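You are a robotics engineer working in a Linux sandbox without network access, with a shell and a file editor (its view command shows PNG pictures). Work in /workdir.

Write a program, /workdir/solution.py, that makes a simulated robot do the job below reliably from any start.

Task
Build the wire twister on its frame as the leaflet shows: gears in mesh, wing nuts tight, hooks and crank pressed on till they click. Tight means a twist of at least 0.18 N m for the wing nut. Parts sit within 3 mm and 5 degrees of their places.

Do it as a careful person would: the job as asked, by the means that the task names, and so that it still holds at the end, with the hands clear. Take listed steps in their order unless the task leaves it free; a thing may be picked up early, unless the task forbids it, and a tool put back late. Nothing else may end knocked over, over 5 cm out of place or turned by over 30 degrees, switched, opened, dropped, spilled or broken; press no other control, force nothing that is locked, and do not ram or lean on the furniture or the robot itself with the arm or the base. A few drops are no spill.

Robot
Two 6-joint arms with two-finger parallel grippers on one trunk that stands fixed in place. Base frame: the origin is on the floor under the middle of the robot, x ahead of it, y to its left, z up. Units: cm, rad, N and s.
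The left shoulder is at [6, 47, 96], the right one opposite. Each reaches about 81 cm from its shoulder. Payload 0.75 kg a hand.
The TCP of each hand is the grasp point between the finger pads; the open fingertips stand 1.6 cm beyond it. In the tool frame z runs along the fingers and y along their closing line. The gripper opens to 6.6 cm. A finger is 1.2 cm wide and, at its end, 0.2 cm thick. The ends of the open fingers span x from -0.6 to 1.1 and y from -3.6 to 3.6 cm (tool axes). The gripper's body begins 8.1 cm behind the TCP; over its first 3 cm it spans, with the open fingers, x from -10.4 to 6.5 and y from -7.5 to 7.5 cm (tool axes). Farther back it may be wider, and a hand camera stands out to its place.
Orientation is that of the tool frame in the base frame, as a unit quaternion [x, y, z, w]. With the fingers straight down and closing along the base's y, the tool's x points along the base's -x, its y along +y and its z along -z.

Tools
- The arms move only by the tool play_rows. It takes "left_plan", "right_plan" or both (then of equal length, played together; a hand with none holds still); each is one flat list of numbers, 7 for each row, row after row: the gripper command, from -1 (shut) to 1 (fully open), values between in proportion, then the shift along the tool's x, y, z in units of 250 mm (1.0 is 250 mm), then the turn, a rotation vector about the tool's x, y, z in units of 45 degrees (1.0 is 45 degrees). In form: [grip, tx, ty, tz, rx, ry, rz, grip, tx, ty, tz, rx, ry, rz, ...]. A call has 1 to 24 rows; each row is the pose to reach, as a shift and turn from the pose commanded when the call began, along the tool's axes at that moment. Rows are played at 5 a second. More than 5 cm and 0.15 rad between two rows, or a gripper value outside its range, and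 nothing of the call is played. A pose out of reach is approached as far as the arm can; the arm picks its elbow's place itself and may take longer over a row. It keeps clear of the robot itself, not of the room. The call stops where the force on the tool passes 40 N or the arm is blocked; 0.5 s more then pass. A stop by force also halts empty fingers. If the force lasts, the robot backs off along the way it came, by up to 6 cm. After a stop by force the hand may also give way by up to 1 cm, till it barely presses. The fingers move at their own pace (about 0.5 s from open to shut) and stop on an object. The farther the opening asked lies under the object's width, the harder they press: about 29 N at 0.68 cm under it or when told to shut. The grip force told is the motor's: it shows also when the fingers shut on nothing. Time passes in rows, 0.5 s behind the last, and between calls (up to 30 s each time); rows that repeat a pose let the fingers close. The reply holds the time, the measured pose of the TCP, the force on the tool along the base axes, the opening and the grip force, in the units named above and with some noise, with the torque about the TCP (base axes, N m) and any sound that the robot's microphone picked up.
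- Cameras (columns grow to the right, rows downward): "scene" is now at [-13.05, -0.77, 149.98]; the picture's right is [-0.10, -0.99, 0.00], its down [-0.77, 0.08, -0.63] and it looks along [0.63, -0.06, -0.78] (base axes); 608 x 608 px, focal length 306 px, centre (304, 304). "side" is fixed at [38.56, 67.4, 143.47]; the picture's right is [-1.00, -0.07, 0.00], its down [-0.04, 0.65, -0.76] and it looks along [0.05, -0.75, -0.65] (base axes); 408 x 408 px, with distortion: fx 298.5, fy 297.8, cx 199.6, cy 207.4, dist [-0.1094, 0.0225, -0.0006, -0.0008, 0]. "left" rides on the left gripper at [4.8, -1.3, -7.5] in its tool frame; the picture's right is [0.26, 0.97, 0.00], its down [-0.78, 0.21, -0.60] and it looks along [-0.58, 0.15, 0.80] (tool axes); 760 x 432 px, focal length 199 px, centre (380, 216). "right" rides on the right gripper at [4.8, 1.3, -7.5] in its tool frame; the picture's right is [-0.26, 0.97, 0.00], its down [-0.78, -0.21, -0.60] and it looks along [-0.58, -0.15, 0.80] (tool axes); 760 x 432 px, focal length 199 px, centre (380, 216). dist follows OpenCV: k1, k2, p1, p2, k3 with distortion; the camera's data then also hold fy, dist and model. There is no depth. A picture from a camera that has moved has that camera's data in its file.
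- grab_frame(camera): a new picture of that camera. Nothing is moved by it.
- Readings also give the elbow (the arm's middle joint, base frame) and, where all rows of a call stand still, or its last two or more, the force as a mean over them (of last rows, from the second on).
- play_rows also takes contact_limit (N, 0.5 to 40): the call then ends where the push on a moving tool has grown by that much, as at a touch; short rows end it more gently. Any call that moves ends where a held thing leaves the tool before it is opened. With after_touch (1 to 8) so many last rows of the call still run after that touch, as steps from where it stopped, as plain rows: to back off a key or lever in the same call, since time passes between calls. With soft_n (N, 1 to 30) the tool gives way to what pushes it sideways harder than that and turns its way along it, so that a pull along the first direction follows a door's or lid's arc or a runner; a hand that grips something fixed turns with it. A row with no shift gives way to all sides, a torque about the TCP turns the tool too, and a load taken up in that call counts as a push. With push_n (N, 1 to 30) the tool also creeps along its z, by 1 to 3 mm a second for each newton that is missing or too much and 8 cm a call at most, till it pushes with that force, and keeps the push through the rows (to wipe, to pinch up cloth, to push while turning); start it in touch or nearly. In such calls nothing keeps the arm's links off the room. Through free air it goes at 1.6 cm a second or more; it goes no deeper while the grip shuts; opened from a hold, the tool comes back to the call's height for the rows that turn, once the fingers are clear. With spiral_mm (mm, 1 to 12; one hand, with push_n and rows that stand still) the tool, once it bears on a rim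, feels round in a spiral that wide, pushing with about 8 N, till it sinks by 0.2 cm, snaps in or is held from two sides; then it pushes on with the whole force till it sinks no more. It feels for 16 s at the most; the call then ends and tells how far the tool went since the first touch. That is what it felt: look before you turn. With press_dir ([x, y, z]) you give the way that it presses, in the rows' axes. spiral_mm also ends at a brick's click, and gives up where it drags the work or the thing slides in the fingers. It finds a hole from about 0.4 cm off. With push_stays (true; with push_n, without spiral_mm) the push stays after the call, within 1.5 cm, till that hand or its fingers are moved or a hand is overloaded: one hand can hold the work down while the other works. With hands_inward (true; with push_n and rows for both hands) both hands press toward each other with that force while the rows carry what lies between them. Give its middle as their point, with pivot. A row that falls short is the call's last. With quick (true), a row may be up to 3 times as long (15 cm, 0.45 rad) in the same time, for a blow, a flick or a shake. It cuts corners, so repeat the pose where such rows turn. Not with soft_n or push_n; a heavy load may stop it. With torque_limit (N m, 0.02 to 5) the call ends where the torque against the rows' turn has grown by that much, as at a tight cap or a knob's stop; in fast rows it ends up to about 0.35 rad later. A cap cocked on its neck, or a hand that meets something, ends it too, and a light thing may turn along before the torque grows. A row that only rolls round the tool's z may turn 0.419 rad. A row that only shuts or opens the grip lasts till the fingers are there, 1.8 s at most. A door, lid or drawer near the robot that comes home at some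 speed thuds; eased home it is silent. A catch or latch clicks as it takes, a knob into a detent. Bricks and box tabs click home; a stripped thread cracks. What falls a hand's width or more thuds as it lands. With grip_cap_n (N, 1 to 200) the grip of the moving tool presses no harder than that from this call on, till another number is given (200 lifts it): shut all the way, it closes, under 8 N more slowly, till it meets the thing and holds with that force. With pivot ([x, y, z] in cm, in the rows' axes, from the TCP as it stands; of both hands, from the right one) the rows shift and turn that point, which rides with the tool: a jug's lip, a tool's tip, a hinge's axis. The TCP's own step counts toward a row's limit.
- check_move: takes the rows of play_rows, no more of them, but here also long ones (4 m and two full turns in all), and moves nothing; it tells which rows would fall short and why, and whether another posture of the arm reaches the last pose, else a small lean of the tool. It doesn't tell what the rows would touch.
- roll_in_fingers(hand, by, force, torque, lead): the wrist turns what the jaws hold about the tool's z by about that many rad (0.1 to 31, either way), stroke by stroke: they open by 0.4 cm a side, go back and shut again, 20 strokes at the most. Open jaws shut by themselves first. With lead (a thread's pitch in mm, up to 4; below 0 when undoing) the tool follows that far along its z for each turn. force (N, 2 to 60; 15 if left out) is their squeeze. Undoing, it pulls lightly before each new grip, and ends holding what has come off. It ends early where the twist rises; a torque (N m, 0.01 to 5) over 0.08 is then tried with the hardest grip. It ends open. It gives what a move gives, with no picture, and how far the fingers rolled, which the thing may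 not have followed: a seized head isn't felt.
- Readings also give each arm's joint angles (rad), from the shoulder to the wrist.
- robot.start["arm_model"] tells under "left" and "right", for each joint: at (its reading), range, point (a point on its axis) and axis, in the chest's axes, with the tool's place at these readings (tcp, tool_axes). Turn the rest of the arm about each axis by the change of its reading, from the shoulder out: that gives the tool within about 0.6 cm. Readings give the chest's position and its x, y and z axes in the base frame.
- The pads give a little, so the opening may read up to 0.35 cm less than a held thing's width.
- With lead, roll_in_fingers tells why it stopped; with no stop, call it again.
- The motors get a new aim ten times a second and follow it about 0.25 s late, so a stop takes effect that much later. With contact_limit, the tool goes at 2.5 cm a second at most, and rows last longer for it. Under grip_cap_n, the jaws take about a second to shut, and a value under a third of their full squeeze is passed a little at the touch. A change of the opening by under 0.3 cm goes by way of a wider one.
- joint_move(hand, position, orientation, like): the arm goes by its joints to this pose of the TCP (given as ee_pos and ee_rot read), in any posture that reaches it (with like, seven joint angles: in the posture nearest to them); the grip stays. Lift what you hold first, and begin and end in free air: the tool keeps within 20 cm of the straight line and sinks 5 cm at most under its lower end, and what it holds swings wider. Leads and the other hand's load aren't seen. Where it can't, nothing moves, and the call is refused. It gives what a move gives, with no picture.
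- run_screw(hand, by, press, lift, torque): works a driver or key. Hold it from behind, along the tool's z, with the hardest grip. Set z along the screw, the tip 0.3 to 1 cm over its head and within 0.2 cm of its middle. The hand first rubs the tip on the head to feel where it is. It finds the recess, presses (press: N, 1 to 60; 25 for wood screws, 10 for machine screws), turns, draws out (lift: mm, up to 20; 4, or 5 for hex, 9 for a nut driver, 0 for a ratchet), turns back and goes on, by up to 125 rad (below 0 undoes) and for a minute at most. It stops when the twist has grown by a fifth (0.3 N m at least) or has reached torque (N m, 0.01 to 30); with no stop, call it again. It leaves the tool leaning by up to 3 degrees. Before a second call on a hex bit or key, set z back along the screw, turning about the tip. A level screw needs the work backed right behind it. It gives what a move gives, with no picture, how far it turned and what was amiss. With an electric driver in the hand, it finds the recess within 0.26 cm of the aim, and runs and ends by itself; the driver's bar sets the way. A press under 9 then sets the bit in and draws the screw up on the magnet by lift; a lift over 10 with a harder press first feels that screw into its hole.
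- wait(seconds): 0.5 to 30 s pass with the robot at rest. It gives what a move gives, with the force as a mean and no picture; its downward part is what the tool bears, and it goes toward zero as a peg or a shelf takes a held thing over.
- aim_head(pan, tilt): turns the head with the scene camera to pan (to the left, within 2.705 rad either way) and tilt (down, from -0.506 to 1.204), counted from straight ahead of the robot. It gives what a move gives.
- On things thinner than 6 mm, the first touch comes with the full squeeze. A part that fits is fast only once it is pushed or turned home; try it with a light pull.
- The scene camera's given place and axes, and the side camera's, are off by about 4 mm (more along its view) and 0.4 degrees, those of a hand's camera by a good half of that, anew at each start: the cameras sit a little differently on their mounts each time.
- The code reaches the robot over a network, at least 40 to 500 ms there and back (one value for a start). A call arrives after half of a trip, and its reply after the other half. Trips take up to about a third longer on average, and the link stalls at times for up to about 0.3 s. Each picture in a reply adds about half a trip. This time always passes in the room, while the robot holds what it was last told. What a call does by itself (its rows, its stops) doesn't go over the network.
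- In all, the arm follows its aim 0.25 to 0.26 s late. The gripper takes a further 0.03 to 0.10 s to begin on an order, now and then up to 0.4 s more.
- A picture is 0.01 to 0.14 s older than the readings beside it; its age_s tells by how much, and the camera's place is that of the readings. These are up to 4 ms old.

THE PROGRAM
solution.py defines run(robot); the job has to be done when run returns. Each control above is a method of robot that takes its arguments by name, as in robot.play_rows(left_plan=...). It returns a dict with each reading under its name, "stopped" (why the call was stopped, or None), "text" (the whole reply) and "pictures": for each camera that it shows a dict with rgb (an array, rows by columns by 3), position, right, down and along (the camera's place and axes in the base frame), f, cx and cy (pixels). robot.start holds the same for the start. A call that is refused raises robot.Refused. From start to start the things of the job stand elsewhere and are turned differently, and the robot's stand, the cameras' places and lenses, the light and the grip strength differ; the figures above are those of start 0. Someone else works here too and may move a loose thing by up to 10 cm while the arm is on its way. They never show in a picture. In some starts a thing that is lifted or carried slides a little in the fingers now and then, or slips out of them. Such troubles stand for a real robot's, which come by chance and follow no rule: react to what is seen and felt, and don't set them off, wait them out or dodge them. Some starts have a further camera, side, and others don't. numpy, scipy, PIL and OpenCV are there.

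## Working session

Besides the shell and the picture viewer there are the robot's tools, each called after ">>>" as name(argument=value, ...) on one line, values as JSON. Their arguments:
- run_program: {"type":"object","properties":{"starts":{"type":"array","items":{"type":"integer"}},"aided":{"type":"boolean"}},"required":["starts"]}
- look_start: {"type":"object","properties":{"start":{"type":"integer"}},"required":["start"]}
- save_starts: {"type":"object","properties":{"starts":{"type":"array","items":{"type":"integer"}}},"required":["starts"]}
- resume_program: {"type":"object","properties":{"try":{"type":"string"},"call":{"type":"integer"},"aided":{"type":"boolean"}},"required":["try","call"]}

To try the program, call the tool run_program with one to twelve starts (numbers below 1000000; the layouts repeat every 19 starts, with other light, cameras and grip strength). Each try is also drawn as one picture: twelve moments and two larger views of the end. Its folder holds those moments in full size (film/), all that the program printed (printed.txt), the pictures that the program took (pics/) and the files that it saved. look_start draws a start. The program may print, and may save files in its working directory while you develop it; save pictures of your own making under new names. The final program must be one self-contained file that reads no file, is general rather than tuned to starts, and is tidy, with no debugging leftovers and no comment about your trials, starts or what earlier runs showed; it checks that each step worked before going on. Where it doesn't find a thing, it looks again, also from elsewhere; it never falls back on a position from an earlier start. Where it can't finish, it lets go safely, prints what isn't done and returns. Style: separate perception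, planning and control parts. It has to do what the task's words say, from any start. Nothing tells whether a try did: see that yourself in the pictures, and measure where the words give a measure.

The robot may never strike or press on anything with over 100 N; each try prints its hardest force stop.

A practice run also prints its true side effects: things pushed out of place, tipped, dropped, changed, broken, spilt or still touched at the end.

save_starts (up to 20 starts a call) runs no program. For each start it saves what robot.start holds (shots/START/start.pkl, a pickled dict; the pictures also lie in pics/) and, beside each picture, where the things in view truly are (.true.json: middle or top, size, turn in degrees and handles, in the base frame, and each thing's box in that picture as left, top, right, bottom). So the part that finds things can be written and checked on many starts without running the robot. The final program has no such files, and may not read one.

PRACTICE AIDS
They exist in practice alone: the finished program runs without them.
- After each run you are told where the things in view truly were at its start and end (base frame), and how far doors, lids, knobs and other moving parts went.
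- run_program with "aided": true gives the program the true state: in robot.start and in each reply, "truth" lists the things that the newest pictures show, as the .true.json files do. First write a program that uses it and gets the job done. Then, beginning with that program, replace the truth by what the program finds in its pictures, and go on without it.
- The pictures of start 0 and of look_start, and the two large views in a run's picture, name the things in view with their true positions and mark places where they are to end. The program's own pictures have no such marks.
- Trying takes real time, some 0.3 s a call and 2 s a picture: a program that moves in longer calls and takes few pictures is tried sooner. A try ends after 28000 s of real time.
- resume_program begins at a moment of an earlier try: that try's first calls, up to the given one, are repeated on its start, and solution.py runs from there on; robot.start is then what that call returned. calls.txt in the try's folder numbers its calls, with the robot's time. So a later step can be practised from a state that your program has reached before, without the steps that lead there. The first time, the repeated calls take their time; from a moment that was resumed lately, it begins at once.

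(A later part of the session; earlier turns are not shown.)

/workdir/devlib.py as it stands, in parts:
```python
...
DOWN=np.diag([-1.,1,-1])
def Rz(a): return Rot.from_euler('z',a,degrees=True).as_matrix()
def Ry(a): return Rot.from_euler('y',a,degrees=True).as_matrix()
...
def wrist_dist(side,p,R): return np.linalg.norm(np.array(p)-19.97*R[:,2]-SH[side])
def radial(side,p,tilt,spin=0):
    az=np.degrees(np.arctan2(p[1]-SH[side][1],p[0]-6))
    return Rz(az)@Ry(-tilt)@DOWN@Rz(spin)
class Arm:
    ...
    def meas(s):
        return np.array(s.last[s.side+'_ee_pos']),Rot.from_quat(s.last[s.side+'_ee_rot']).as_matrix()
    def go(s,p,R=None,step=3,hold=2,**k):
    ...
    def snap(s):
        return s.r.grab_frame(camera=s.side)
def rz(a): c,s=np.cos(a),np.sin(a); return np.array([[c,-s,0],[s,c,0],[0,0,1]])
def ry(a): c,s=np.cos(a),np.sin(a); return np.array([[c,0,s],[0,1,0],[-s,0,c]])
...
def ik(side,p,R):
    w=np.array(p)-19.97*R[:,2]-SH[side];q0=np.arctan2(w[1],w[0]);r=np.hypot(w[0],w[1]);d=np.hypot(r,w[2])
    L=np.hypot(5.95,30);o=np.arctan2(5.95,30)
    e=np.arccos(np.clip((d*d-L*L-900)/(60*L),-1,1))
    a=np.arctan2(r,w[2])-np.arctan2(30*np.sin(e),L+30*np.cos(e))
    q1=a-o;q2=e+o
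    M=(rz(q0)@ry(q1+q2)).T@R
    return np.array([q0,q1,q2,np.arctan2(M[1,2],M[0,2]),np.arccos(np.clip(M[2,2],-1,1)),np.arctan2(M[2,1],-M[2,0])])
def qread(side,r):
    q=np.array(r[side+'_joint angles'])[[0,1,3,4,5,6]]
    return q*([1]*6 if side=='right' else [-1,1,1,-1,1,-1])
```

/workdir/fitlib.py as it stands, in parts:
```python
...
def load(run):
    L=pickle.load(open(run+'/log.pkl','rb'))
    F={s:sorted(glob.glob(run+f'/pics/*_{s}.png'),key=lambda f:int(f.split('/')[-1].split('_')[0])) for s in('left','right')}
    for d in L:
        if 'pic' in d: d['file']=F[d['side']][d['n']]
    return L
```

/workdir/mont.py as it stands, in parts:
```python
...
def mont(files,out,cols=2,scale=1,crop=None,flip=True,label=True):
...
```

```bash
cd /workdir; cat > prog.py <<'E'
LOG=[]
def rec(A,tag,O=None):
    d={k:v for k,v in (O or A).last.items() if k not in('pictures',)}
    d.update(side=A.side,tag=tag,cp=A.p.copy(),cR=A.R.copy())
    g=A.snap();p=g['pictures'][A.side]
    d['pic']={k:v for k,v in p.items() if k!='rgb'}
    d['n']=sum(1 for x in LOG if 'pic' in x and x['side']==A.side)+1
    LOG.append(d)
def run(robot):
    try: main(robot)
    finally: pickle.dump(LOG,open("log.pkl","wb"))
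def q7(side,q):
    q=q*([1]*6 if side=='right' else [-1,1,1,-1,1,-1])
    return [float(v) for v in (q[0],q[1],0,q[2],q[3],q[4],q[5])]
def jm(A,p,R):
    t=time.time();t0=A.last['time']
    try: A.last=A.r.joint_move(hand=A.side,position=[float(v) for v in p],orientation=[float(v) for v in Rot.from_matrix(R).as_quat()],like=q7(A.side,ik(A.side,p,R)))
    except A.r.Refused as e: print('refused',e);return False
    A.p,A.R=np.array(p,float),R
    mp,mR=A.meas()
    if len(LOG)<5: print(mp-p,np.degrees(Rot.from_matrix(mR@R.T).as_rotvec()),round(A.last['time']-t0,1),A.last['stopped'],[l for l in A.last['text'].split('\n') if not l.startswith(('left','right','chest','head','time'))])
    return True
def view(A,t,az,tilt,dist=11,lift=0,tag='v'):
    R=Rz(az)@Ry(-tilt)@DOWN
    cam=np.array([4.735,1.27 if A.side=='right' else -1.27,-7.41])
    ray=np.array([-.3,-.14 if A.side=='right' else .14,.94]);ray/=np.linalg.norm(ray)
    p=np.array(t)-R@(cam+ray*dist)+[0,0,lift]
    if wrist_dist(A.side,p,R)>60: print('skip',tag,az,tilt);return
    if jm(A,p,R): rec(A,tag)
def main(robot):
    Arm.show=lambda s:None
    L=Arm(robot,'left');R=Arm(robot,'right')
    jm(L,[35,35,100],DOWN);jm(R,[35,-35,100],DOWN)
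    for t,tag in(([47.6,-40.6,76],'hook'),([49.3,-31.3,75.5],'crank'),([57.2,-22.3,77.5],'small'),([67.5,-27,77.5],'large'),([51.5,-12,78.5],'stud')):
        az0=np.degrees(np.arctan2(t[1]+47,t[0]-6))
        for az,tilt in((0,5 if tag!='large' else 20),(50,35),(-50,35),(0,45)):
            view(R,t,az0+az,tilt,15.5,tag=tag)
        R.go(R.p+[0,0,5])
    jm(R,[35,-35,100],DOWN)
    for t,tag in(([51.8,22.5,75],'sleeve'),([62.8,15.4,75],'cover'),([61,2,78.5],'stud')):
        az0=np.degrees(np.arctan2(t[1]-47,t[0]-6))
        for az,tilt in((0,5 if tag=='sleeve' else 10),(35,45),(-35,45),(0,45)):
            view(L,t,az0+az,tilt,15 if tag!='cover' else 16,tag=tag)
        L.go(L.p+[0,0,5])
E
cat devlib.py prog.py > solution.py
```

```text
(no output)
```

>>> run_program(starts=[0])

```text
start 0: the program ran to its end; ended at 105 s after 71 calls; force stops 1, the hardest at 40 N; side effects: none; picture: runs/010_start0/film.png
truly, at the start (base frame, cm): flanged bush middle [35.6, 25.4, 75.5], turned -86.0 degrees; flanged bush middle [36.0, 20.4, 75.5], turned -86.0 degrees; flanged bush middle [36.4, 15.5, 75.5], turned -86.0 degrees; flanged bush middle [36.7, 10.5, 75.5], turned -86.0 degrees; flanged bush middle [37.1, 5.5, 75.5], turned -86.0 degrees; large gear middle [67.1, -22.8, 76.6], turned -85.0 degrees; small gear middle [57.2, -22.3, 77.0], turned -85.0 degrees; small gear middle [61.1, -27.8, 77.0], turned -85.0 degrees; small gear middle [58.2, -33.8, 77.0], turned -85.0 degrees; crank gear middle [67.8, -31.6, 77.0], turned -85.0 degrees; spacer sleeve middle [46.9, 29.6, 75.1], turned -109.0 degrees; spacer sleeve middle [51.8, 22.5, 75.1], turned -58.0 degrees; gear cover middle [62.8, 15.4, 75.2], turned -93.0 degrees;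 wing nut middle [42.2, -22.3, 75.0], turned -79.0 degrees; wing nut middle [46.2, -18.9, 75.0], turned -93.0 degrees; wire hook middle [47.6, -40.6, 76.1], turned -94.0 degrees
truly, at the end (base frame, cm): flanged bush middle [35.6, 25.4, 75.5], turned -86.0 degrees; flanged bush middle [36.0, 20.4, 75.5], turned -86.0 degrees; flanged bush middle [36.4, 15.5, 75.5], turned -86.0 degrees; flanged bush middle [36.7, 10.5, 75.5], turned -86.0 degrees; flanged bush middle [37.1, 5.5, 75.5], turned -86.0 degrees; large gear middle [72.0, -19.7, 76.6], turned -94.0 degrees; small gear middle [62.3, -17.6, 77.0], turned -94.0 degrees; small gear middle [65.4, -23.5, 77.0], turned -98.0 degrees; small gear middle [61.5, -29.3, 77.0], turned -93.0 degrees; crank gear middle [71.4, -28.5, 77.0], turned -94.0 degrees; spacer sleeve middle [48.7, 29.7, 75.1], turned -73.0 degrees; spacer sleeve middle [52.0, 22.5, 75.1], turned -59.0 degrees; gear cover middle [63.3, 15.2, 75.2], turned -103.0 degrees; wing nut middle [42.0, -22.0, 75.0], turned -81.0 degrees; wing nut middle [46.2, -18.9, 75.0], turned -93.0 degrees; wire hook middle [47.6, -40.6, 76.1], turned -94.0 degrees
[ 0.01 -0.1  -0.63] [ 0.23  1.15 -0.23] 1.9 None []
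[ 0.05 -0.05 -0.68] [-0.46  1.26 -0.11] 4.2 None []
[-0.68 -0.01 -0.5 ] [-0.26  1.53 -0.14] 1.5 None []
[-0.37  0.21 -0.93] [0.18 1.56 0.36] 2.5 None []
[-0.42 -0.32 -0.49] [-0.2   0.84 -0.43] 4.1 None []
[-0.3   0.09 -0.83] [-0.15  1.64  0.31] 2.6 None []
[-0.48 -0.26 -0.62] [-0.35  0.99 -0.12] 2.0 None []
skip cover -29.088851422860504 10
skip stud -39.28940686250036 10
```

```bash
cd /workdir; cat > /tmp/c1.py <<'E'
import sys; sys.path.insert(0,'/workdir')
from fitlib import *
from mont import *
L=load('runs/010_start0')
ims=[]
for i,d in enumerate(L):
    print(i,d['tag'],d['file'].split('/')[-1],np.array(d[d['side']+'_ee_pos'])-d['cp'],d['stopped'])
    ims.append(cv2.imread(d['file'])[::-1,::-1][200:350,305:455].copy())
L9=load('runs/009_start0')
for i in (26,27,28,41,42,43): ims.append(cv2.imread(L9[i]['file'])[::-1,::-1][200:350,305:455].copy())
mont(ims,'v/a.png',8,scale=1.3,flip=False)
E
python3 /tmp/c1.py
```

```text
0 hook 005_right.png [-0.68 -0.01 -0.5 ] None
1 hook 007_right.png [-0.37  0.21 -0.93] None
2 hook 010_right.png [-0.42 -0.32 -0.49] None
3 hook 012_right.png [-0.3   0.09 -0.83] None
4 crank 016_right.png [-0.48 -0.26 -0.62] None
5 crank 018_right.png [-0.5   0.09 -1.2 ] None
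6 crank 021_right.png [-0.37 -0.41 -0.5 ] None
7 crank 023_right.png [-0.33 -0.08 -1.  ] None
8 small 027_right.png [-0.36 -0.35 -0.9 ] None
9 small 029_right.png [-0.62 -0.04 -1.91] None
10 small 032_right.png [-0.41 -0.46 -0.83] None
11 small 034_right.png [-0.4  -0.08 -1.57] None
12 large 038_right.png [-0.59  0.07 -1.04] None
13 large 041_right.png [-0.12 -0.09 -0.59] None
14 large 043_right.png [-0.4  -0.33 -1.01] None
15 large 046_right.png [-0.62 -0.07 -2.24] None
16 stud 049_right.png [-0.34 -0.36 -0.91] None
17 stud 052_right.png [-0.55 -0.18 -2.  ] None
18 stud 054_right.png [-0.31 -0.43 -0.8 ] None
19 stud 057_right.png [-0.4  -0.11 -1.65] None
20 sleeve 062_left.png [-0.64  0.29 -0.72] None
21 sleeve 064_left.png [-0.31  0.5  -1.48] None
22 sleeve 067_left.png [-7.36  0.94 -4.12] stopped (left hand): the force on the tool passed its limit at 40 N (the readings are from after the stop); the commanded pose is now the measured one
23 sleeve 069_left.png [-0.25  0.26 -1.05] None
24 cover 073_left.png [-0.31  0.41 -0.87] None
25 cover 076_left.png [-0.38  0.12 -0.89] None
26 cover 078_left.png [-0.54  0.47 -2.2 ] None
27 stud 082_left.png [-0.49  0.2  -1.21] None
28 stud 084_left.png [-0.59  0.35 -2.87] None
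29 stud 086_left.png [-0.62  0.39 -2.92] None
```

View /workdir/v/a.png

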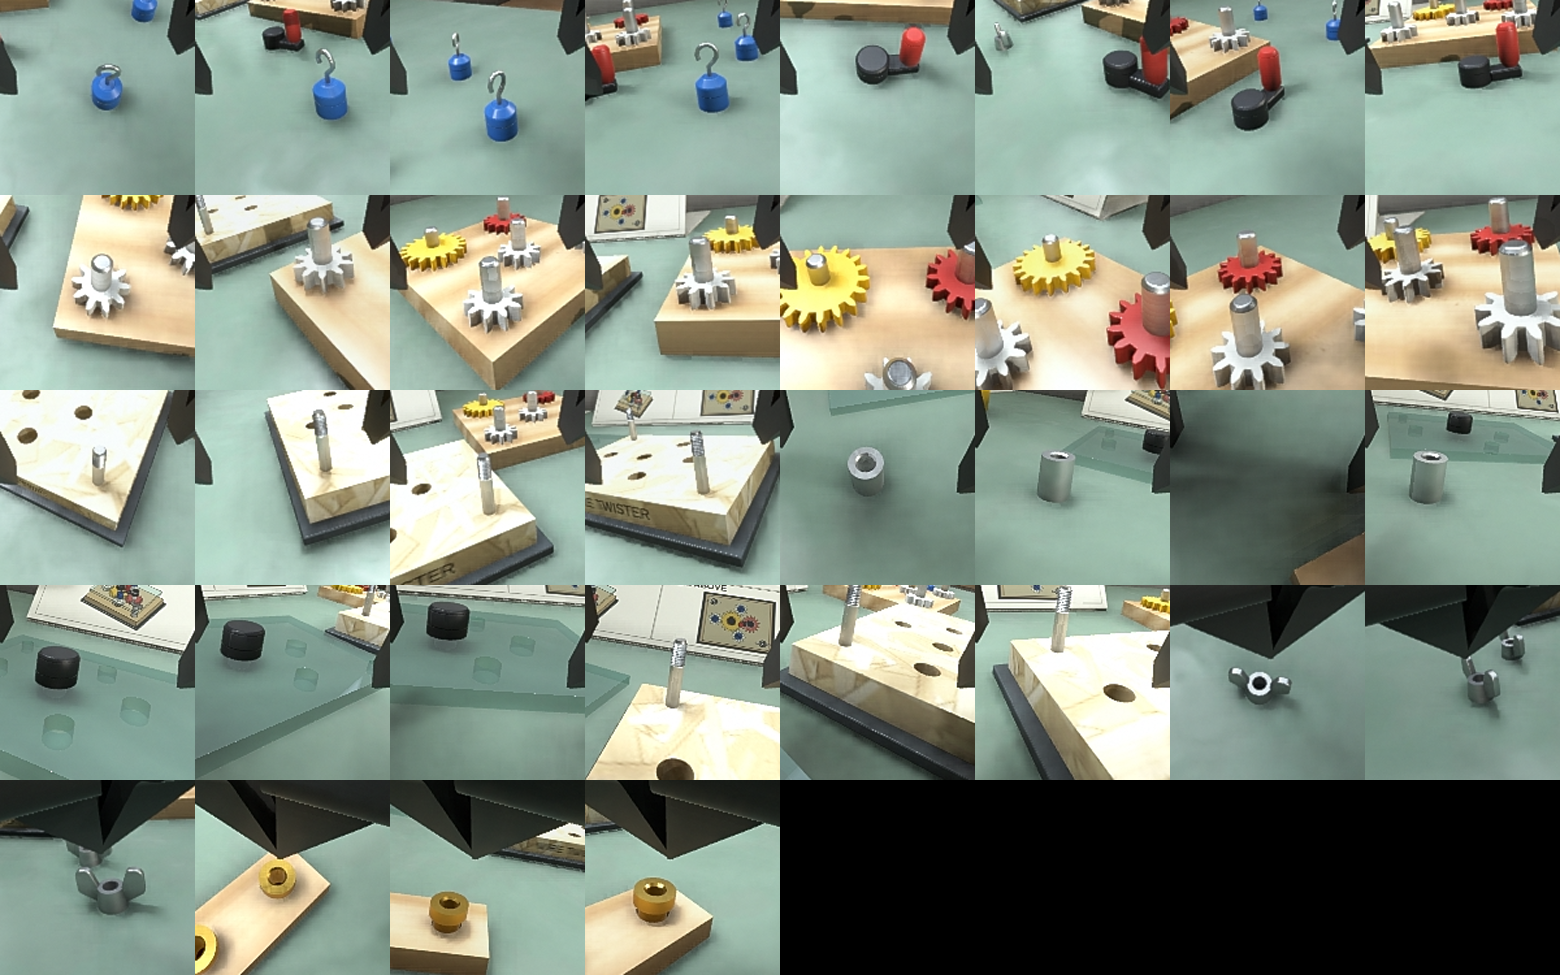

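```bash
cd /workdir
python3 -c "
from mont import *
mont(['runs/010_start0/pics/049_right.png','runs/009_start0/pics/083_right.png'],'v/a.png',2)"
```

```text
(no output)
```

View /workdir/v/a.png

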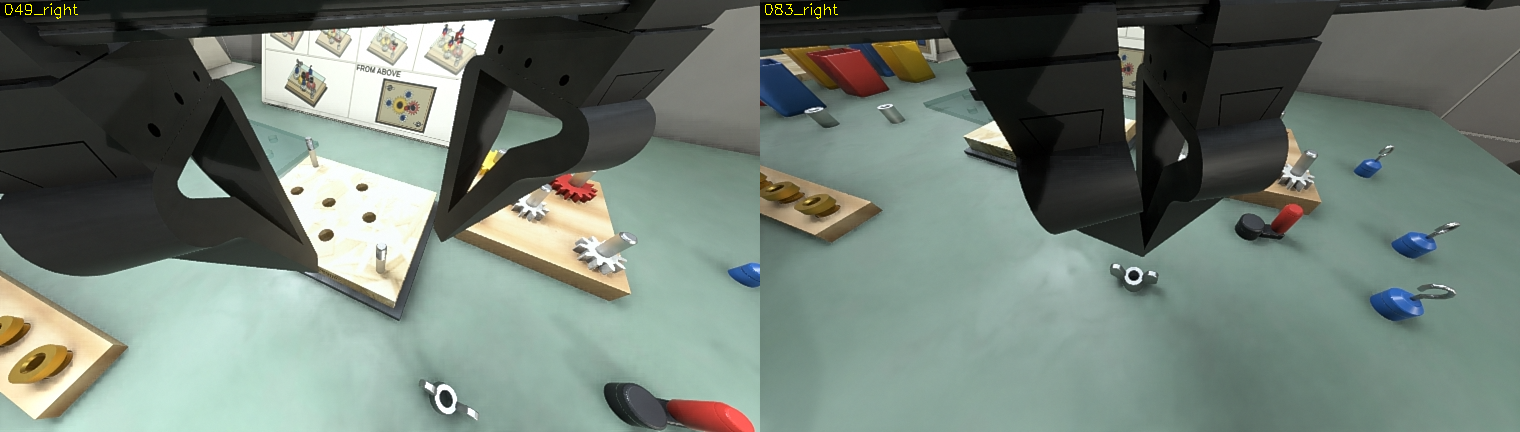

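```bash
cd /workdir; cat > prog.py <<'E'
LOG=[]
def note(A,tag):
    d={k:v for k,v in A.last.items() if k not in('pictures','text')}
    d.update(side=A.side,tag=tag,cp=A.p.copy(),cR=A.R.copy());LOG.append(d);return d
def rec(A,tag):
    d=note(A,tag)
    g=A.snap();p=g['pictures'][A.side]
    d['pic']={k:v for k,v in p.items() if k!='rgb'}
    d['n']=sum(1 for x in LOG if 'pic' in x and x['side']==A.side)
def run(robot):
    try: main(robot)
    finally: pickle.dump(LOG,open("log.pkl","wb"))
def q7(side,q):
    q=q*([1]*6 if side=='right' else [-1,1,1,-1,1,-1])
    return [float(v) for v in (q[0],q[1],0,q[2],q[3],q[4],q[5])]
def jm(A,p,R):
    A.last=A.r.joint_move(hand=A.side,position=[float(v) for v in p],orientation=[float(v) for v in Rot.from_matrix(R).as_quat()],like=q7(A.side,ik(A.side,p,R)))
    A.p,A.R=np.array(p,float),R;note(A,'jm')
def both(arms,goals,hold=2):
    D=[(A.R.T@(np.array(p)-A.p),Rot.from_matrix(A.R.T@R).as_rotvec()) for A,(p,R) in zip(arms,goals)]
    n=int(max(max(1,np.ceil(np.linalg.norm(d)/3),np.ceil(np.linalg.norm(rv)/0.13)) for d,rv in D))
    k={}
    for A,(d,rv) in zip(arms,D):
        rows=[]
        for i in list(range(1,n+1))+[n]*hold: rows+=[A.g]+list(d*i/n/25)+list(rv*i/n/(np.pi/4))
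        k[A.side+'_plan']=rows
    r=arms[0].r.play_rows(**k)
    for A,(p,R) in zip(arms,goals):
        A.last=r;A.p,A.R=np.array(p,float),R
        if r['stopped']: A.p,A.R=A.meas();print(r['stopped'])
def main(robot):
    L=Arm(robot,'left');R=Arm(robot,'right')
    seed=int(abs(robot.start['left_ee_pos'][0])*100);rng=np.random.default_rng(seed)
    jm(L,[32,42,100],radial('left',[32,42],0));jm(R,[32,-42,100],radial('right',[32,-42],0))
    robot.aim_head(pan=0,tilt=.85)
    p=robot.grab_frame(camera='scene')['pictures']['scene'];LOG.append(dict(side='scene',tag='scene',scene=p))
    for x,y,t in((40,32,0),(54,34,5),(52,18,10),(38,14,0)):
        both([L,R],[([x,y,94],radial('left',[x,y],t)),([x,-y-6,94],radial('right',[x,-y-6],t))])
        rec(L,'over');rec(R,'over')
    for A,O,sg in((R,L,-1),(L,R,1)):
        both([A,O],[([45,sg*16,92],radial(A.side,[45,sg*16],10)),([38,-sg*30,96],radial(O.side,[38,-sg*30],0))]);note(A,'m');note(O,'m')
        for p,az,t,sp in (([53,-4+sg*3,89],0,30,0),([56,-4,85],0,40,0),([53,-4,85],28,38,0),([53,-4,85],-28,38,0),([50,-3+sg*3,87],0,18,40),([50,-3+sg*3,87],0,18,-40),([50,-3+sg*5,86],0,10,0)):
            for k in range(12):
                Rm=Rz(az)@radial(A.side,p,t,sp)
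                if wrist_dist(A.side,p,Rm)<59.3:break
                p=np.array(p)+[-.8,sg*.7,0]
            both([A],[(p,Rm)]);rec(A,'cal')
        both([A],[([45,sg*18,92],radial(A.side,[45,sg*18],10))]);note(A,'m')
    for k in range(9):
        G=[]
        for A,sg in((L,1),(R,-1)):
            while 1:
                p=np.array([rng.uniform(32,68),sg*rng.uniform(14,45),rng.uniform(92,94)]);Rm=Rz(rng.uniform(-25,25))@radial(A.side,p,rng.uniform(0,35))
                if wrist_dist(A.side,p,Rm)<58.5 and ik(A.side,p,Rm)[4]>.35 and (A.side=='right' or p[1]<28):break
            G.append((p,Rm))
        both([L,R],G);note(L,'m');note(R,'m')
        for s in range(4):
            G=[(A.p+(np.array([0,0,-2.]) if s<2 else rng.normal(size=3)*.5),A.R) for A in (L,R)]
            both([L,R],G);note(L,'s');note(R,'s')
E
cat devlib.py prog.py > solution.py
```

```text
(no output)
```

>>> run_program(starts=[0,3,4,8,11,13])

```text
start 0: the program ran to its end; ended at 127 s after 93 calls; force stops 0; side effects: none; picture: runs/011_start0/film.png
truly, at the start (base frame, cm): flanged bush middle [35.6, 25.4, 75.5], turned -86.0 degrees; flanged bush middle [36.0, 20.4, 75.5], turned -86.0 degrees; flanged bush middle [36.4, 15.5, 75.5], turned -86.0 degrees; flanged bush middle [36.7, 10.5, 75.5], turned -86.0 degrees; flanged bush middle [37.1, 5.5, 75.5], turned -86.0 degrees; large gear middle [67.1, -22.8, 76.6], turned -85.0 degrees; small gear middle [57.2, -22.3, 77.0], turned -85.0 degrees; small gear middle [61.1, -27.8, 77.0], turned -85.0 degrees; small gear middle [58.2, -33.8, 77.0], turned -85.0 degrees; crank gear middle [67.8, -31.6, 77.0], turned -85.0 degrees; spacer sleeve middle [46.9, 29.6, 75.1], turned -109.0 degrees; spacer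 sleeve middle [51.8, 22.5, 75.1], turned -58.0 degrees; gear cover middle [62.8, 15.4, 75.2], turned -93.0 degrees; wing nut middle [42.2, -22.3, 75.0], turned -79.0 degrees; wing nut middle [46.2, -18.9, 75.0], turned -93.0 degrees; wire hook middle [47.6, -40.6, 76.1], turned -94.0 degrees
truly, at the end (base frame, cm): flanged bush middle [35.6, 25.4, 75.5], turned -86.0 degrees; flanged bush middle [36.0, 20.4, 75.5], turned -86.0 degrees; flanged bush middle [36.4, 15.5, 75.5], turned -86.0 degrees; flanged bush middle [36.7, 10.5, 75.5], turned -86.0 degrees; flanged bush middle [37.1, 5.5, 75.5], turned -86.0 degrees; large gear middle [67.1, -22.8, 76.6], turned -85.0 degrees; small gear middle [57.2, -22.3, 77.0], turned -85.0 degrees; small gear middle [61.1, -27.8, 77.0], turned -85.0 degrees; small gear middle [58.2, -33.8, 77.0], turned -85.0 degrees; crank gear middle [67.8, -31.6, 77.0], turned -85.0 degrees; spacer sleeve middle [46.9, 29.6, 75.1], turned -109.0 degrees; spacer sleeve middle [51.8, 22.5, 75.1], turned -58.0 degrees; gear cover middle [62.8, 15.4, 75.2], turned -93.0 degrees; wing nut middle [42.2, -22.3, 75.0], turned -79.0 degrees; wing nut middle [46.2, -18.9, 75.0], turned -93.0 degrees; wire hook middle [47.6, -40.6, 76.1], turned -94.0 degrees

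start 3: the program ran to its end; ended at 120 s after 93 calls; force stops 0; side effects: none; picture: runs/011_start3/film.png
truly, at the start (base frame, cm): flanged bush middle [38.1, 27.1, 75.5], turned -99.0 degrees; flanged bush middle [37.3, 22.2, 75.5], turned -99.0 degrees; flanged bush middle [36.5, 17.2, 75.5], turned -99.0 degrees; flanged bush middle [35.7, 12.3, 75.5], turned -99.0 degrees; flanged bush middle [35.0, 7.4, 75.5], turned -99.0 degrees; large gear middle [62.1, -23.7, 76.6], turned -92.0 degrees; small gear middle [52.3, -22.0, 77.0], turned -92.0 degrees; small gear middle [55.5, -27.9, 77.0], turned -92.0 degrees; small gear middle [51.9, -33.6, 77.0], turned -92.0 degrees; crank gear middle [61.8, -32.5, 77.0], turned -92.0 degrees; spacer sleeve middle [46.7, 22.1, 75.1], turned -90.0 degrees; spacer sleeve middle [70.0, 22.1, 75.1], turned -79.0 degrees; gear cover middle [59.6, 17.1, 75.2], turned -91.0 degrees; wing nut middle [39.7, -18.8, 75.0], turned -75.0 degrees; wing nut middle [35.7, -20.7, 75.0], turned -90.0 degrees; wire hook middle [36.4, -38.6, 76.1], turned -78.0 degrees
truly, at the end (base frame, cm): flanged bush middle [38.1, 27.1, 75.5], turned -99.0 degrees; flanged bush middle [37.3, 22.2, 75.5], turned -99.0 degrees; flanged bush middle [36.5, 17.2, 75.5], turned -99.0 degrees; flanged bush middle [35.7, 12.3, 75.5], turned -99.0 degrees; flanged bush middle [35.0, 7.4, 75.5], turned -99.0 degrees; large gear middle [62.1, -23.7, 76.6], turned -92.0 degrees; small gear middle [52.3, -22.0, 77.0], turned -92.0 degrees; small gear middle [55.5, -27.9, 77.0], turned -92.0 degrees; small gear middle [51.9, -33.6, 77.0], turned -92.0 degrees; crank gear middle [61.8, -32.5, 77.0], turned -92.0 degrees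; spacer sleeve middle [46.7, 22.1, 75.1], turned -90.0 degrees; spacer sleeve middle [70.0, 22.1, 75.1], turned -79.0 degrees; gear cover middle [59.6, 17.1, 75.2], turned -91.0 degrees; wing nut middle [39.7, -18.8, 75.0], turned -75.0 degrees; wing nut middle [35.7, -20.7, 75.0], turned -90.0 degrees; wire hook middle [36.4, -38.6, 76.1], turned -78.0 degrees

start 4: the program ran to its end; ended at 139 s after 93 calls; force stops 0; side effects: none; picture: runs/011_start4/film.png
truly, at the start (base frame, cm): flanged bush middle [43.6, 22.9, 75.5], turned -107.0 degrees; flanged bush middle [42.1, 18.1, 75.5], turned -107.0 degrees; flanged bush middle [40.7, 13.3, 75.5], turned -107.0 degrees; flanged bush middle [39.2, 8.5, 75.5], turned -107.0 degrees; flanged bush middle [37.7, 3.7, 75.5], turned -107.0 degrees; large gear middle [64.7, -23.9, 76.6], turned -99.0 degrees; small gear middle [55.2, -21.0, 77.0], turned -99.0 degrees; small gear middle [57.7, -27.3, 77.0], turned -99.0 degrees; small gear middle [53.5, -32.5, 77.0], turned -99.0 degrees; crank gear middle [63.4, -32.6, 77.0], turned -99.0 degrees; spacer sleeve middle [49.8, 28.5, 75.1], turned -106.0 degrees; spacer sleeve middle [67.3, 29.2, 75.1], turned -74.0 degrees; gear cover middle [59.3, 16.5, 75.2], turned -99.0 degrees; wing nut middle [43.1, -17.9, 75.0], turned -63.0 degrees; wing nut middle [47.8, -21.7, 75.0], turned -99.0 degrees; wire hook middle [42.2, -34.2, 76.1], turned -85.0 degrees
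truly, at the end (base frame, cm): flanged bush middle [43.6, 22.9, 75.5], turned -107.0 degrees; flanged bush middle [42.1, 18.1, 75.5], turned -107.0 degrees; flanged bush middle [40.7, 13.3, 75.5], turned -107.0 degrees; flanged bush middle [39.2, 8.5, 75.5], turned -107.0 degrees; flanged bush middle [37.7, 3.7, 75.5], turned -107.0 degrees; large gear middle [64.7, -23.9, 76.6], turned -99.0 degrees; small gear middle [55.2, -21.0, 77.0], turned -99.0 degrees; small gear middle [57.7, -27.3, 77.0], turned -99.0 degrees; small gear middle [53.5, -32.5, 77.0], turned -99.0 degrees; crank gear middle [63.4, -32.6, 77.0], turned -99.0 degrees; spacer sleeve middle [49.8, 28.5, 75.1], turned -106.0 degrees; spacer sleeve middle [67.3, 29.2, 75.1], turned -74.0 degrees; gear cover middle [59.3, 16.5, 75.2], turned -99.0 degrees; wing nut middle [43.1, -17.9, 75.0], turned -63.0 degrees; wing nut middle [47.8, -21.7, 75.0], turned -99.0 degrees; wire hook middle [42.2, -34.2, 76.1], turned -85.0 degrees

start 8: the program ran to its end; ended at 128 s after 93 calls; force stops 0; side effects: none; picture: runs/011_start8/film.png
truly, at the start (base frame, cm): flanged bush middle [40.9, 21.1, 75.5], turned -114.0 degrees; flanged bush middle [38.8, 16.5, 75.5], turned -114.0 degrees; flanged bush middle [36.8, 12.0, 75.5], turned -114.0 degrees; flanged bush middle [34.8, 7.4, 75.5], turned -114.0 degrees; flanged bush middle [32.7, 2.8, 75.5], turned -114.0 degrees; large gear middle [63.2, -22.0, 76.6], turned -70.0 degrees; small gear middle [53.5, -24.1, 77.0], turned -70.0 degrees; small gear middle [58.7, -28.3, 77.0], turned -70.0 degrees; small gear middle [57.5, -35.0, 77.0], turned -70.0 degrees; crank gear middle [66.2, -30.3, 77.0], turned -70.0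 degrees; spacer sleeve middle [51.1, 26.9, 75.1], turned -84.0 degrees; spacer sleeve middle [58.9, 33.3, 75.1], turned -54.0 degrees; gear cover middle [60.1, 15.2, 75.2], turned -97.0 degrees; wing nut middle [43.6, -15.8, 75.0], turned -95.0 degrees; wing nut middle [43.2, -27.9, 75.0], turned -153.0 degrees; wire hook middle [54.0, -46.7, 76.1], turned -102.0 degrees
truly, at the end (base frame, cm): flanged bush middle [40.9, 21.1, 75.5], turned -114.0 degrees; flanged bush middle [38.8, 16.5, 75.5], turned -114.0 degrees; flanged bush middle [36.8, 12.0, 75.5], turned -114.0 degrees; flanged bush middle [34.8, 7.4, 75.5], turned -114.0 degrees; flanged bush middle [32.7, 2.8, 75.5], turned -114.0 degrees; large gear middle [63.2, -22.0, 76.6], turned -70.0 degrees; small gear middle [53.5, -24.1, 77.0], turned -70.0 degrees; small gear middle [58.7, -28.3, 77.0], turned -70.0 degrees; small gear middle [57.5, -35.0, 77.0], turned -70.0 degrees; crank gear middle [66.2, -30.3, 77.0], turned -70.0 degrees; spacer sleeve middle [51.1, 26.9, 75.1], turned -84.0 degrees; spacer sleeve middle [58.9, 33.3, 75.1], turned -54.0 degrees; gear cover middle [60.1, 15.2, 75.2], turned -97.0 degrees; wing nut middle [43.6, -15.8, 75.0], turned -95.0 degrees; wing nut middle [43.2, -27.9, 75.0], turned -153.0 degrees; wire hook middle [54.0, -46.7, 76.1], turned -102.0 degrees

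start 11: the program ran to its end; ended at 134 s after 93 calls; force stops 0; side effects: none; picture: runs/011_start11/film.png
truly, at the start (base frame, cm): flanged bush middle [35.2, 14.4, 75.5], turned -73.0 degrees; flanged bush middle [36.7, 9.6, 75.5], turned -73.0 degrees; flanged bush middle [38.1, 4.8, 75.5], turned -73.0 degrees; flanged bush middle [39.5, 0.1, 75.5], turned -73.0 degrees; flanged bush middle [40.9, -4.7, 75.5], turned -73.0 degrees; large gear middle [69.8, -25.0, 76.6], turned -99.0 degrees; small gear middle [60.3, -22.2, 77.0], turned -99.0 degrees; small gear middle [62.8, -28.4, 77.0], turned -99.0 degrees; small gear middle [58.6, -33.7, 77.0], turned -99.0 degrees; crank gear middle [68.5, -33.7, 77.0], turned -99.0 degrees; spacer sleeve middle [46.6, 24.6, 75.1], turned -128.0 degrees; spacer sleeve middle [63.5, 29.9, 75.1], turned -128.0 degrees; gear cover middle [56.0, 15.8, 75.2], turned -93.0 degrees; wing nut middle [37.1, -11.2, 75.0], turned -48.0 degrees; wing nut middle [43.6, -16.7, 75.0], turned -133.0 degrees; wire hook middle [55.6, -46.3, 76.1], turned -73.0 degrees
truly, at the end (base frame, cm): flanged bush middle [35.2, 14.4, 75.5], turned -73.0 degrees; flanged bush middle [36.7, 9.6, 75.5], turned -73.0 degrees; flanged bush middle [38.1, 4.8, 75.5], turned -73.0 degrees; flanged bush middle [39.5, 0.1, 75.5], turned -73.0 degrees; flanged bush middle [40.9, -4.7, 75.5], turned -73.0 degrees; large gear middle [69.8, -25.0, 76.6], turned -99.0 degrees; small gear middle [60.3, -22.2, 77.0], turned -99.0 degrees; small gear middle [62.8, -28.4, 77.0], turned -99.0 degrees; small gear middle [58.6, -33.7, 77.0], turned -99.0 degrees; crank gear middle [68.5, -33.7, 77.0], turned -99.0 degrees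; spacer sleeve middle [46.6, 24.6, 75.1], turned -128.0 degrees; spacer sleeve middle [63.5, 29.9, 75.1], turned -128.0 degrees; gear cover middle [56.0, 15.8, 75.2], turned -93.0 degrees; wing nut middle [37.1, -11.2, 75.0], turned -48.0 degrees; wing nut middle [43.6, -16.7, 75.0], turned -133.0 degrees; wire hook middle [55.6, -46.3, 76.1], turned -73.0 degrees

start 13: the program ran to its end; ended at 144 s after 93 calls; force stops 0; side effects: none; picture: runs/011_start13/film.png
truly, at the start (base frame, cm): flanged bush middle [34.6, 24.1, 75.5], turned -96.0 degrees; flanged bush middle [34.1, 19.2, 75.5], turned -96.0 degrees; flanged bush middle [33.6, 14.2, 75.5], turned -96.0 degrees; flanged bush middle [33.1, 9.2, 75.5], turned -96.0 degrees; flanged bush middle [32.6, 4.2, 75.5], turned -96.0 degrees; large gear middle [68.0, -25.0, 76.6], turned -91.0 degrees; small gear middle [58.2, -23.3, 77.0], turned -91.0 degrees; small gear middle [61.5, -29.2, 77.0], turned -91.0 degrees; small gear middle [58.0, -34.9, 77.0], turned -91.0 degrees; crank gear middle [67.8, -33.8, 77.0], turned -91.0 degrees; spacer sleeve middle [62.6, 28.4, 75.1], turned -122.0 degrees; spacer sleeve middle [69.2, 26.1, 75.1], turned -71.0 degrees; gear cover middle [59.7, 16.9, 75.2], turned -87.0 degrees; wing nut middle [37.6, -15.1, 75.0], turned -95.0 degrees; wing nut middle [48.9, -23.2, 75.0], turned -143.0 degrees; wire hook middle [49.3, -45.9, 76.1], turned -102.0 degrees
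truly, at the end (base frame, cm): flanged bush middle [34.6, 24.1, 75.5], turned -96.0 degrees; flanged bush middle [34.1, 19.2, 75.5], turned -96.0 degrees; flanged bush middle [33.6, 14.2, 75.5], turned -96.0 degrees; flanged bush middle [33.1, 9.2, 75.5], turned -96.0 degrees; flanged bush middle [32.6, 4.2, 75.5], turned -96.0 degrees; large gear middle [68.0, -25.0, 76.6], turned -91.0 degrees; small gear middle [58.2, -23.3, 77.0], turned -91.0 degrees; small gear middle [61.5, -29.2, 77.0], turned -91.0 degrees; small gear middle [58.0, -34.9, 77.0], turned -91.0 degrees; crank gear middle [67.8, -33.8, 77.0], turned -91.0 degrees; spacer sleeve middle [62.6, 28.4, 75.1], turned -122.0 degrees; spacer sleeve middle [69.2, 26.1, 75.1], turned -71.0 degrees; gear cover middle [59.7, 16.9, 75.2], turned -87.0 degrees; wing nut middle [37.6, -15.1, 75.0], turned -95.0 degrees; wing nut middle [48.9, -23.2, 75.0], turned -143.0 degrees; wire hook middle [49.3, -45.9, 76.1], turned -102.0 degrees
```

```bash
cd /workdir; cat > /tmp/trk.py <<'E'
import sys; sys.path.insert(0,'/workdir')
from fitlib import *
def levers(q):
    # horizontal lever arms (m) of elbow, wrist, tcp about each joint axis
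    A=rz(q[0]);B=A@ry(q[1]+q[2]);C=B@rz(q[3]);D=C@ry(q[4])
    s=np.zeros(3);e=A@ry(q[1])@[5.95,0,30];w=e+30*B[:,2];p=w+19.97*D[:,2]
    ax=[np.array([0,0,1.]),A[:,1],A[:,1],B[:,2],C[:,1],D[:,2]];pt=[s,s,e,w,w,w]
    Lv=np.array([[-np.cross(a,x-o)[2]/100 for x in(e,w,p)] for a,o in zip(ax,pt)]);Lv[2:,0]=0;Lv[3:,1]=0
    return Lv
def wrap(a):return (a+np.pi)%(2*np.pi)-np.pi
ALL={}
for st in (0,3,4,8,11,13):
  L=pickle.load(open(f'runs/011_start{st}/log.pkl','rb'))
  for side in('right','left'):
    D=[d for d in L if d['side']==side]
    Q=np.array([qread(side,d) for d in D]);Qc=np.array([ik(side,d['cp'],d['cR']) for d in D])
    Q2=np.array([ik(side,np.array(d[side+'_ee_pos']),Rot.from_quat(d[side+'_ee_rot']).as_matrix()) for d in D])
    E=wrap(Q-Qc)*1e3;dQ=np.diff(Q,axis=0,prepend=Q[:1])*1e3;Lv=np.array([levers(q) for q in Q])
    ALL[st,side]=E,dQ,Lv,Q,[d['tag'] for d in D],wrap(Q2-Q)*1e3
pickle.dump(ALL,open('/tmp/trk.pkl','wb'))
if __name__=='__main__':
  print(np.std(np.vstack([v[5] for v in ALL.values()]),0),np.mean(np.vstack([v[5] for v in ALL.values()]),0))
  for j in range(6):
    print('joint',j)
    for k,(E,dQ,Lv,Q,T,_) in ALL.items():
        ok=abs(dQ[:,j])>10
        tau=Lv[:,j]@[.25,.25,.5] if j==1 else Lv[:,j]@[0,.4,.6] if j==2 else Lv[:,j,2]
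        s=np.sign(dQ[:,j]);A=np.c_[tau,0*s+1,-s,-s*abs(tau)][ok]
        if j in(0,5):A=A[:,1:3]
        if j in(3,4):A=A[:,:3]
        x=np.linalg.lstsq(A,E[ok,j],rcond=None)[0]
        print('   ',k[0],k[1][0],ok.sum(),x.round(1),'res %.1f'%np.std(E[ok,j]-A@x),end=' |' if k[1]=='right' else '\n')
E
python3 /tmp/trk.py
```

```text
[0.76 0.9  1.41 1.76 1.48 2.16] [-0.02  0.04  0.31  0.28 -1.11 -0.3 ]
joint 0
    0 r 27 [-0.2  2.6] res 3.5 |    0 l 26 [-1.9  0.8] res 3.0
    3 r 28 [-1.6  2.4] res 2.8 |    3 l 26 [0.3 0.8] res 2.6
    4 r 28 [-0.6  1.5] res 2.4 |    4 l 23 [-0.6  1.6] res 2.3
    8 r 28 [0.8 1.5] res 2.5 |    8 l 23 [-0.1  1.4] res 2.1
    11 r 27 [0.4 1.5] res 2.5 |    11 l 28 [0.4 1.6] res 3.0
    13 r 25 [-0.7  2.2] res 2.8 |    13 l 27 [-0.6  1. ] res 2.2
joint 1
    0 r 41 [36.8  1.6  4.8 21.7] res 4.0 |    0 l 39 [  4.   11.3  14.  -13.3] res 8.1
    3 r 45 [  2.5   9.1  13.8 -20. ] res 5.8 |    3 l 43 [53.6 -4.4  0.7 29.5] res 4.5
    4 r 46 [24.5  3.8  6.   7.2] res 5.1 |    4 l 34 [39.1  2.   5.1 20.5] res 3.2
    8 r 42 [52.1 -3.3  3.5 20.6] res 2.1 |    8 l 34 [38.   1.6  7.3 13.5] res 3.0
    11 r 41 [46.1  0.1  1.5 28.4] res 3.0 |    11 l 40 [43.7 -0.4  5.9 17.1] res 3.2
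    13 r 38 [43.3  0.8  1.4 33.2] res 3.4 |    13 l 40 [51.7 -2.5  5.2 23.5] res 2.6
joint 2
    0 r 50 [ -4.5  10.9  18.6 -38.8] res 4.6 |    0 l 48 [235.4 -65.6  11.6 -23.1] res 9.5
    3 r 48 [ 54.2  -7.5  20.8 -52.4] res 5.0 |    3 l 50 [ 76.8 -13.8  24.  -59.9] res 5.7
    4 r 49 [ -4.2   9.8  11.6 -13.7] res 5.7 |    4 l 49 [ 65.1 -12.1   6.7  -0.2] res 4.5
    8 r 49 [-67.9  29.7  25.7 -60.1] res 4.4 |    8 l 45 [-10.5  10.7  -1.8  28.7] res 5.3
    11 r 48 [  5.7   6.6  29.1 -74.8] res 4.2 |    11 l 49 [ 13.4   3.1 -10.4  57.6] res 6.0
    13 r 47 [38.  -1.3  2.4 14.9] res 5.6 |    13 l 50 [ -7.4  10.8  11.3 -18.2] res 5.0
joint 3
    0 r 17 [98.4 -0.3  1.8] res 3.2 |    0 l 20 [6.7 5.4 3.6] res 9.9
    3 r 30 [-22.8   4.2   3.2] res 6.8 |    3 l 22 [-15.4  -0.9   3.8] res 3.2
    4 r 16 [213.7   2.4   2.2] res 5.8 |    4 l 18 [21.6 -0.4  1.9] res 3.6
    8 r 18 [43.4  0.3  1.8] res 2.4 |    8 l 20 [-10.4  -1.    3. ] res 2.9
    11 r 18 [15.9 -1.2  2.3] res 3.2 |    11 l 27 [117.5  -4.5   0. ] res 6.2
    13 r 15 [73.4 -0.8  1.9] res 3.5 |    13 l 19 [11.6  3.   2.2] res 3.6
joint 4
    0 r 51 [49.8 -0.6  2.2] res 3.3 |    0 l 46 [-2.5  3.8  2.1] res 6.3
    3 r 49 [35.9 -0.5  3.7] res 4.4 |    3 l 47 [17.2 -0.1  3.3] res 4.4
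    4 r 54 [38.7 -0.5  3.1] res 4.7 |    4 l 42 [-12.9   3.1   2.9] res 3.9
    8 r 49 [35.1 -0.8  3.9] res 4.8 |    8 l 46 [6.6 2.7 3.3] res 3.8
    11 r 48 [18.7 -1.2  3.8] res 3.6 |    11 l 47 [33.6  1.3  2.9] res 4.1
    13 r 46 [36.2 -1.7  4. ] res 4.2 |    13 l 52 [12.6  1.   3.1] res 3.7
joint 5
    0 r 25 [-1.3  3. ] res 3.6 |    0 l 26 [-4.2  3.3] res 11.3
    3 r 37 [-6.7  1.9] res 8.5 |    3 l 29 [2.1 2.6] res 4.6
    4 r 28 [-2.9  5.1] res 6.8 |    4 l 26 [1.7 2.1] res 4.9
    8 r 27 [-0.7  2.6] res 3.9 |    8 l 29 [2.8 1.6] res 3.3
    11 r 27 [-0.8  3.4] res 3.8 |    11 l 33 [5.2 2.5] res 8.6
    13 r 23 [-1.3  3. ] res 4.5 |    13 l 31 [-1.3  0.4] res 4.0
```

```bash
cd /workdir; cat > /tmp/t2.py <<'E'
import pickle,numpy as np
np.set_printoptions(precision=0,suppress=True,linewidth=200)
A=pickle.load(open('/tmp/trk.pkl','rb'))
E,dQ,Lv,Q,T,_=A[8,'right']
for i in list(range(0,40)):print(T[i][:3].ljust(3),' '.join('%5.0f'%v for v in dQ[i]),'|',' '.join('%4.0f'%v for v in E[i]),'|',' '.join('%5.2f'%v for v in Q[i]))
E
python3 /tmp/t2.py
```

```text
jm      0     0     0     0     0     0 |    0   19   -4    0    7    7 |  0.19 -0.27  2.07  0.00  1.36  0.01
ove    68   323  -134     0  -191    -9 |   -1    1   22    0   -2   -2 |  0.26  0.05  1.94  0.00  1.17 -0.00
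ove  -115   370  -525     2    70    -5 |   -2    6   22    2   -5   -7 |  0.14  0.42  1.41  0.00  1.24 -0.01
ove   323    47   -75     1   -54     4 |    2   10   10    3    9   -3 |  0.47  0.47  1.34  0.00  1.19 -0.00
ove   230  -187   296    -5    63    -4 |   -5   26   -0   -2   -0   -7 |  0.70  0.28  1.64 -0.00  1.25 -0.01
m     -21   144  -157     2  -161     5 |    3    3   21    0    3   -2 |  0.68  0.43  1.48  0.00  1.09 -0.00
cal    30   251  -242     2  -356     4 |   -0    9   12    2    7    2 |  0.70  0.68  1.24  0.00  0.73  0.00
cal     4   131   -37    -2  -268    -2 |   -1    7   11    0   11    0 |  0.71  0.81  1.20  0.00  0.46  0.00
cal   -77     2     2   583   209  -974 |   -0   14   19   -4   -3   -3 |  0.63  0.81  1.20  0.58  0.67 -0.97
cal   218    -9     2 -1168     0  1946 |    0    5   21    2   -3    1 |  0.85  0.80  1.20 -0.58  0.67  0.97
cal   -96    -5  -119   582   323  -270 |    4   39   14   -3   -3    4 |  0.75  0.80  1.08 -0.00  0.99  0.70
cal    -2    -2    -5     1     7 -1395 |    2   37    9   -2    4    5 |  0.75  0.80  1.08 -0.00  1.00 -0.69
cal   -24    33  -100    -5   178   691 |    3    7   15   -7   -1   -2 |  0.73  0.83  0.98 -0.01  1.18 -0.00
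m     -87  -415   543    10  -119     2 |    2   28    1    3    1    0 |  0.64  0.41  1.52  0.00  1.06  0.00
m    -145  -330   318    -1   173     2 |    8   21    6    2  -11    2 |  0.50  0.08  1.84  0.00  1.23  0.00
m    -337    73    22    19  -141  -391 |    0    4    7   -3   13    3 |  0.16  0.16  1.86  0.02  1.09 -0.39
s       0    31    21     2   -67    -4 |    0    5   -5   -2    9    1 |  0.16  0.19  1.88  0.02  1.03 -0.39
s       0    32    30     0   -61     0 |    0    3   -4   -3   10    3 |  0.16  0.22  1.91  0.02  0.96 -0.39
s       0    16     0     0   -10    -1 |   -1    5    2   -3    8    1 |  0.16  0.24  1.91  0.02  0.95 -0.39
s      14    -9    35     0   -11    10 |   -2   28   -0   -2    2   -4 |  0.17  0.23  1.95  0.02  0.94 -0.38
m     227  -297   187   -28   126   655 |   -1   17    3    2   -6   -1 |  0.40 -0.07  2.13 -0.01  1.07  0.27
s       1    12    41     0   -63     3 |   -0   -5    7    2    3    2 |  0.40 -0.06  2.18 -0.01  1.01  0.27
s       2    44    27     0   -70     2 |    2   -0    1    2    5    3 |  0.40 -0.01  2.20 -0.01  0.94  0.28
s      -2     5    -2     0     4    -2 |    3   -0   15    2   -3    4 |  0.40 -0.01  2.20 -0.01  0.94  0.27
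s       6   -26     0     0    29     5 |   -3   17    1    2   -3   -2 |  0.41 -0.04  2.20 -0.01  0.97  0.28
m    -274   218  -354  -115   -61   184 |    3    4   15    2    3   -3 |  0.13  0.18  1.85 -0.12  0.91  0.46
s       0    33    14    -6   -56    10 |    3    8   -4    2    9   -3 |  0.13  0.22  1.86 -0.13  0.85  0.47
s      -2    32    29    -7   -62     7 |    1    6   -2    3    7   -7 |  0.13  0.25  1.89 -0.13  0.79  0.48
s       7     3    11    -5   -11    16 |   -3    3    1    4    9   -8 |  0.14  0.25  1.90 -0.14  0.78  0.50
s       0     0    43    -3   -28     3 |    1   16    1    4   11   -6 |  0.14  0.25  1.94 -0.14  0.75  0.50
m     445   358  -817   228   489  -948 |    3    8   18   -2   -7    1 |  0.58  0.61  1.13  0.09  1.24 -0.45
s       0    12    32     2   -51    -3 |    3    6    6   -2   -0    4 |  0.58  0.62  1.16  0.09  1.19 -0.45
s      -2    18    35     4   -54    -5 |    1    7    4    0    0    4 |  0.58  0.64  1.19  0.09  1.14 -0.46
s       0     0    28     0    -5    -6 |    3   27    6   -1    0    1 |  0.58  0.64  1.22  0.09  1.13 -0.46
s       4   -47    82     0   -30     0 |   -2   35    3   -0    2   -5 |  0.58  0.59  1.30  0.09  1.10 -0.46
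m    -248  -309   385   -51     2    95 |    0   25    6    3   -3   -4 |  0.34  0.28  1.69  0.04  1.10 -0.37
s       0     3    37     0   -58     0 |    0    3    8    2   -1   -1 |  0.34  0.29  1.73  0.04  1.04 -0.37
s       0    30    26     0   -54     0 |    0    4    5    1    4    1 |  0.34  0.32  1.75  0.04  0.99 -0.37
s      10    17   -31    -2    18     8 |   -2    2   20    1   -5   -5 |  0.35  0.33  1.72  0.04  1.01 -0.36
s      20     0     9    -2    -9    18 |   -1   10    4    1    3   -6 |  0.37  0.33  1.73  0.04  1.00 -0.34
```

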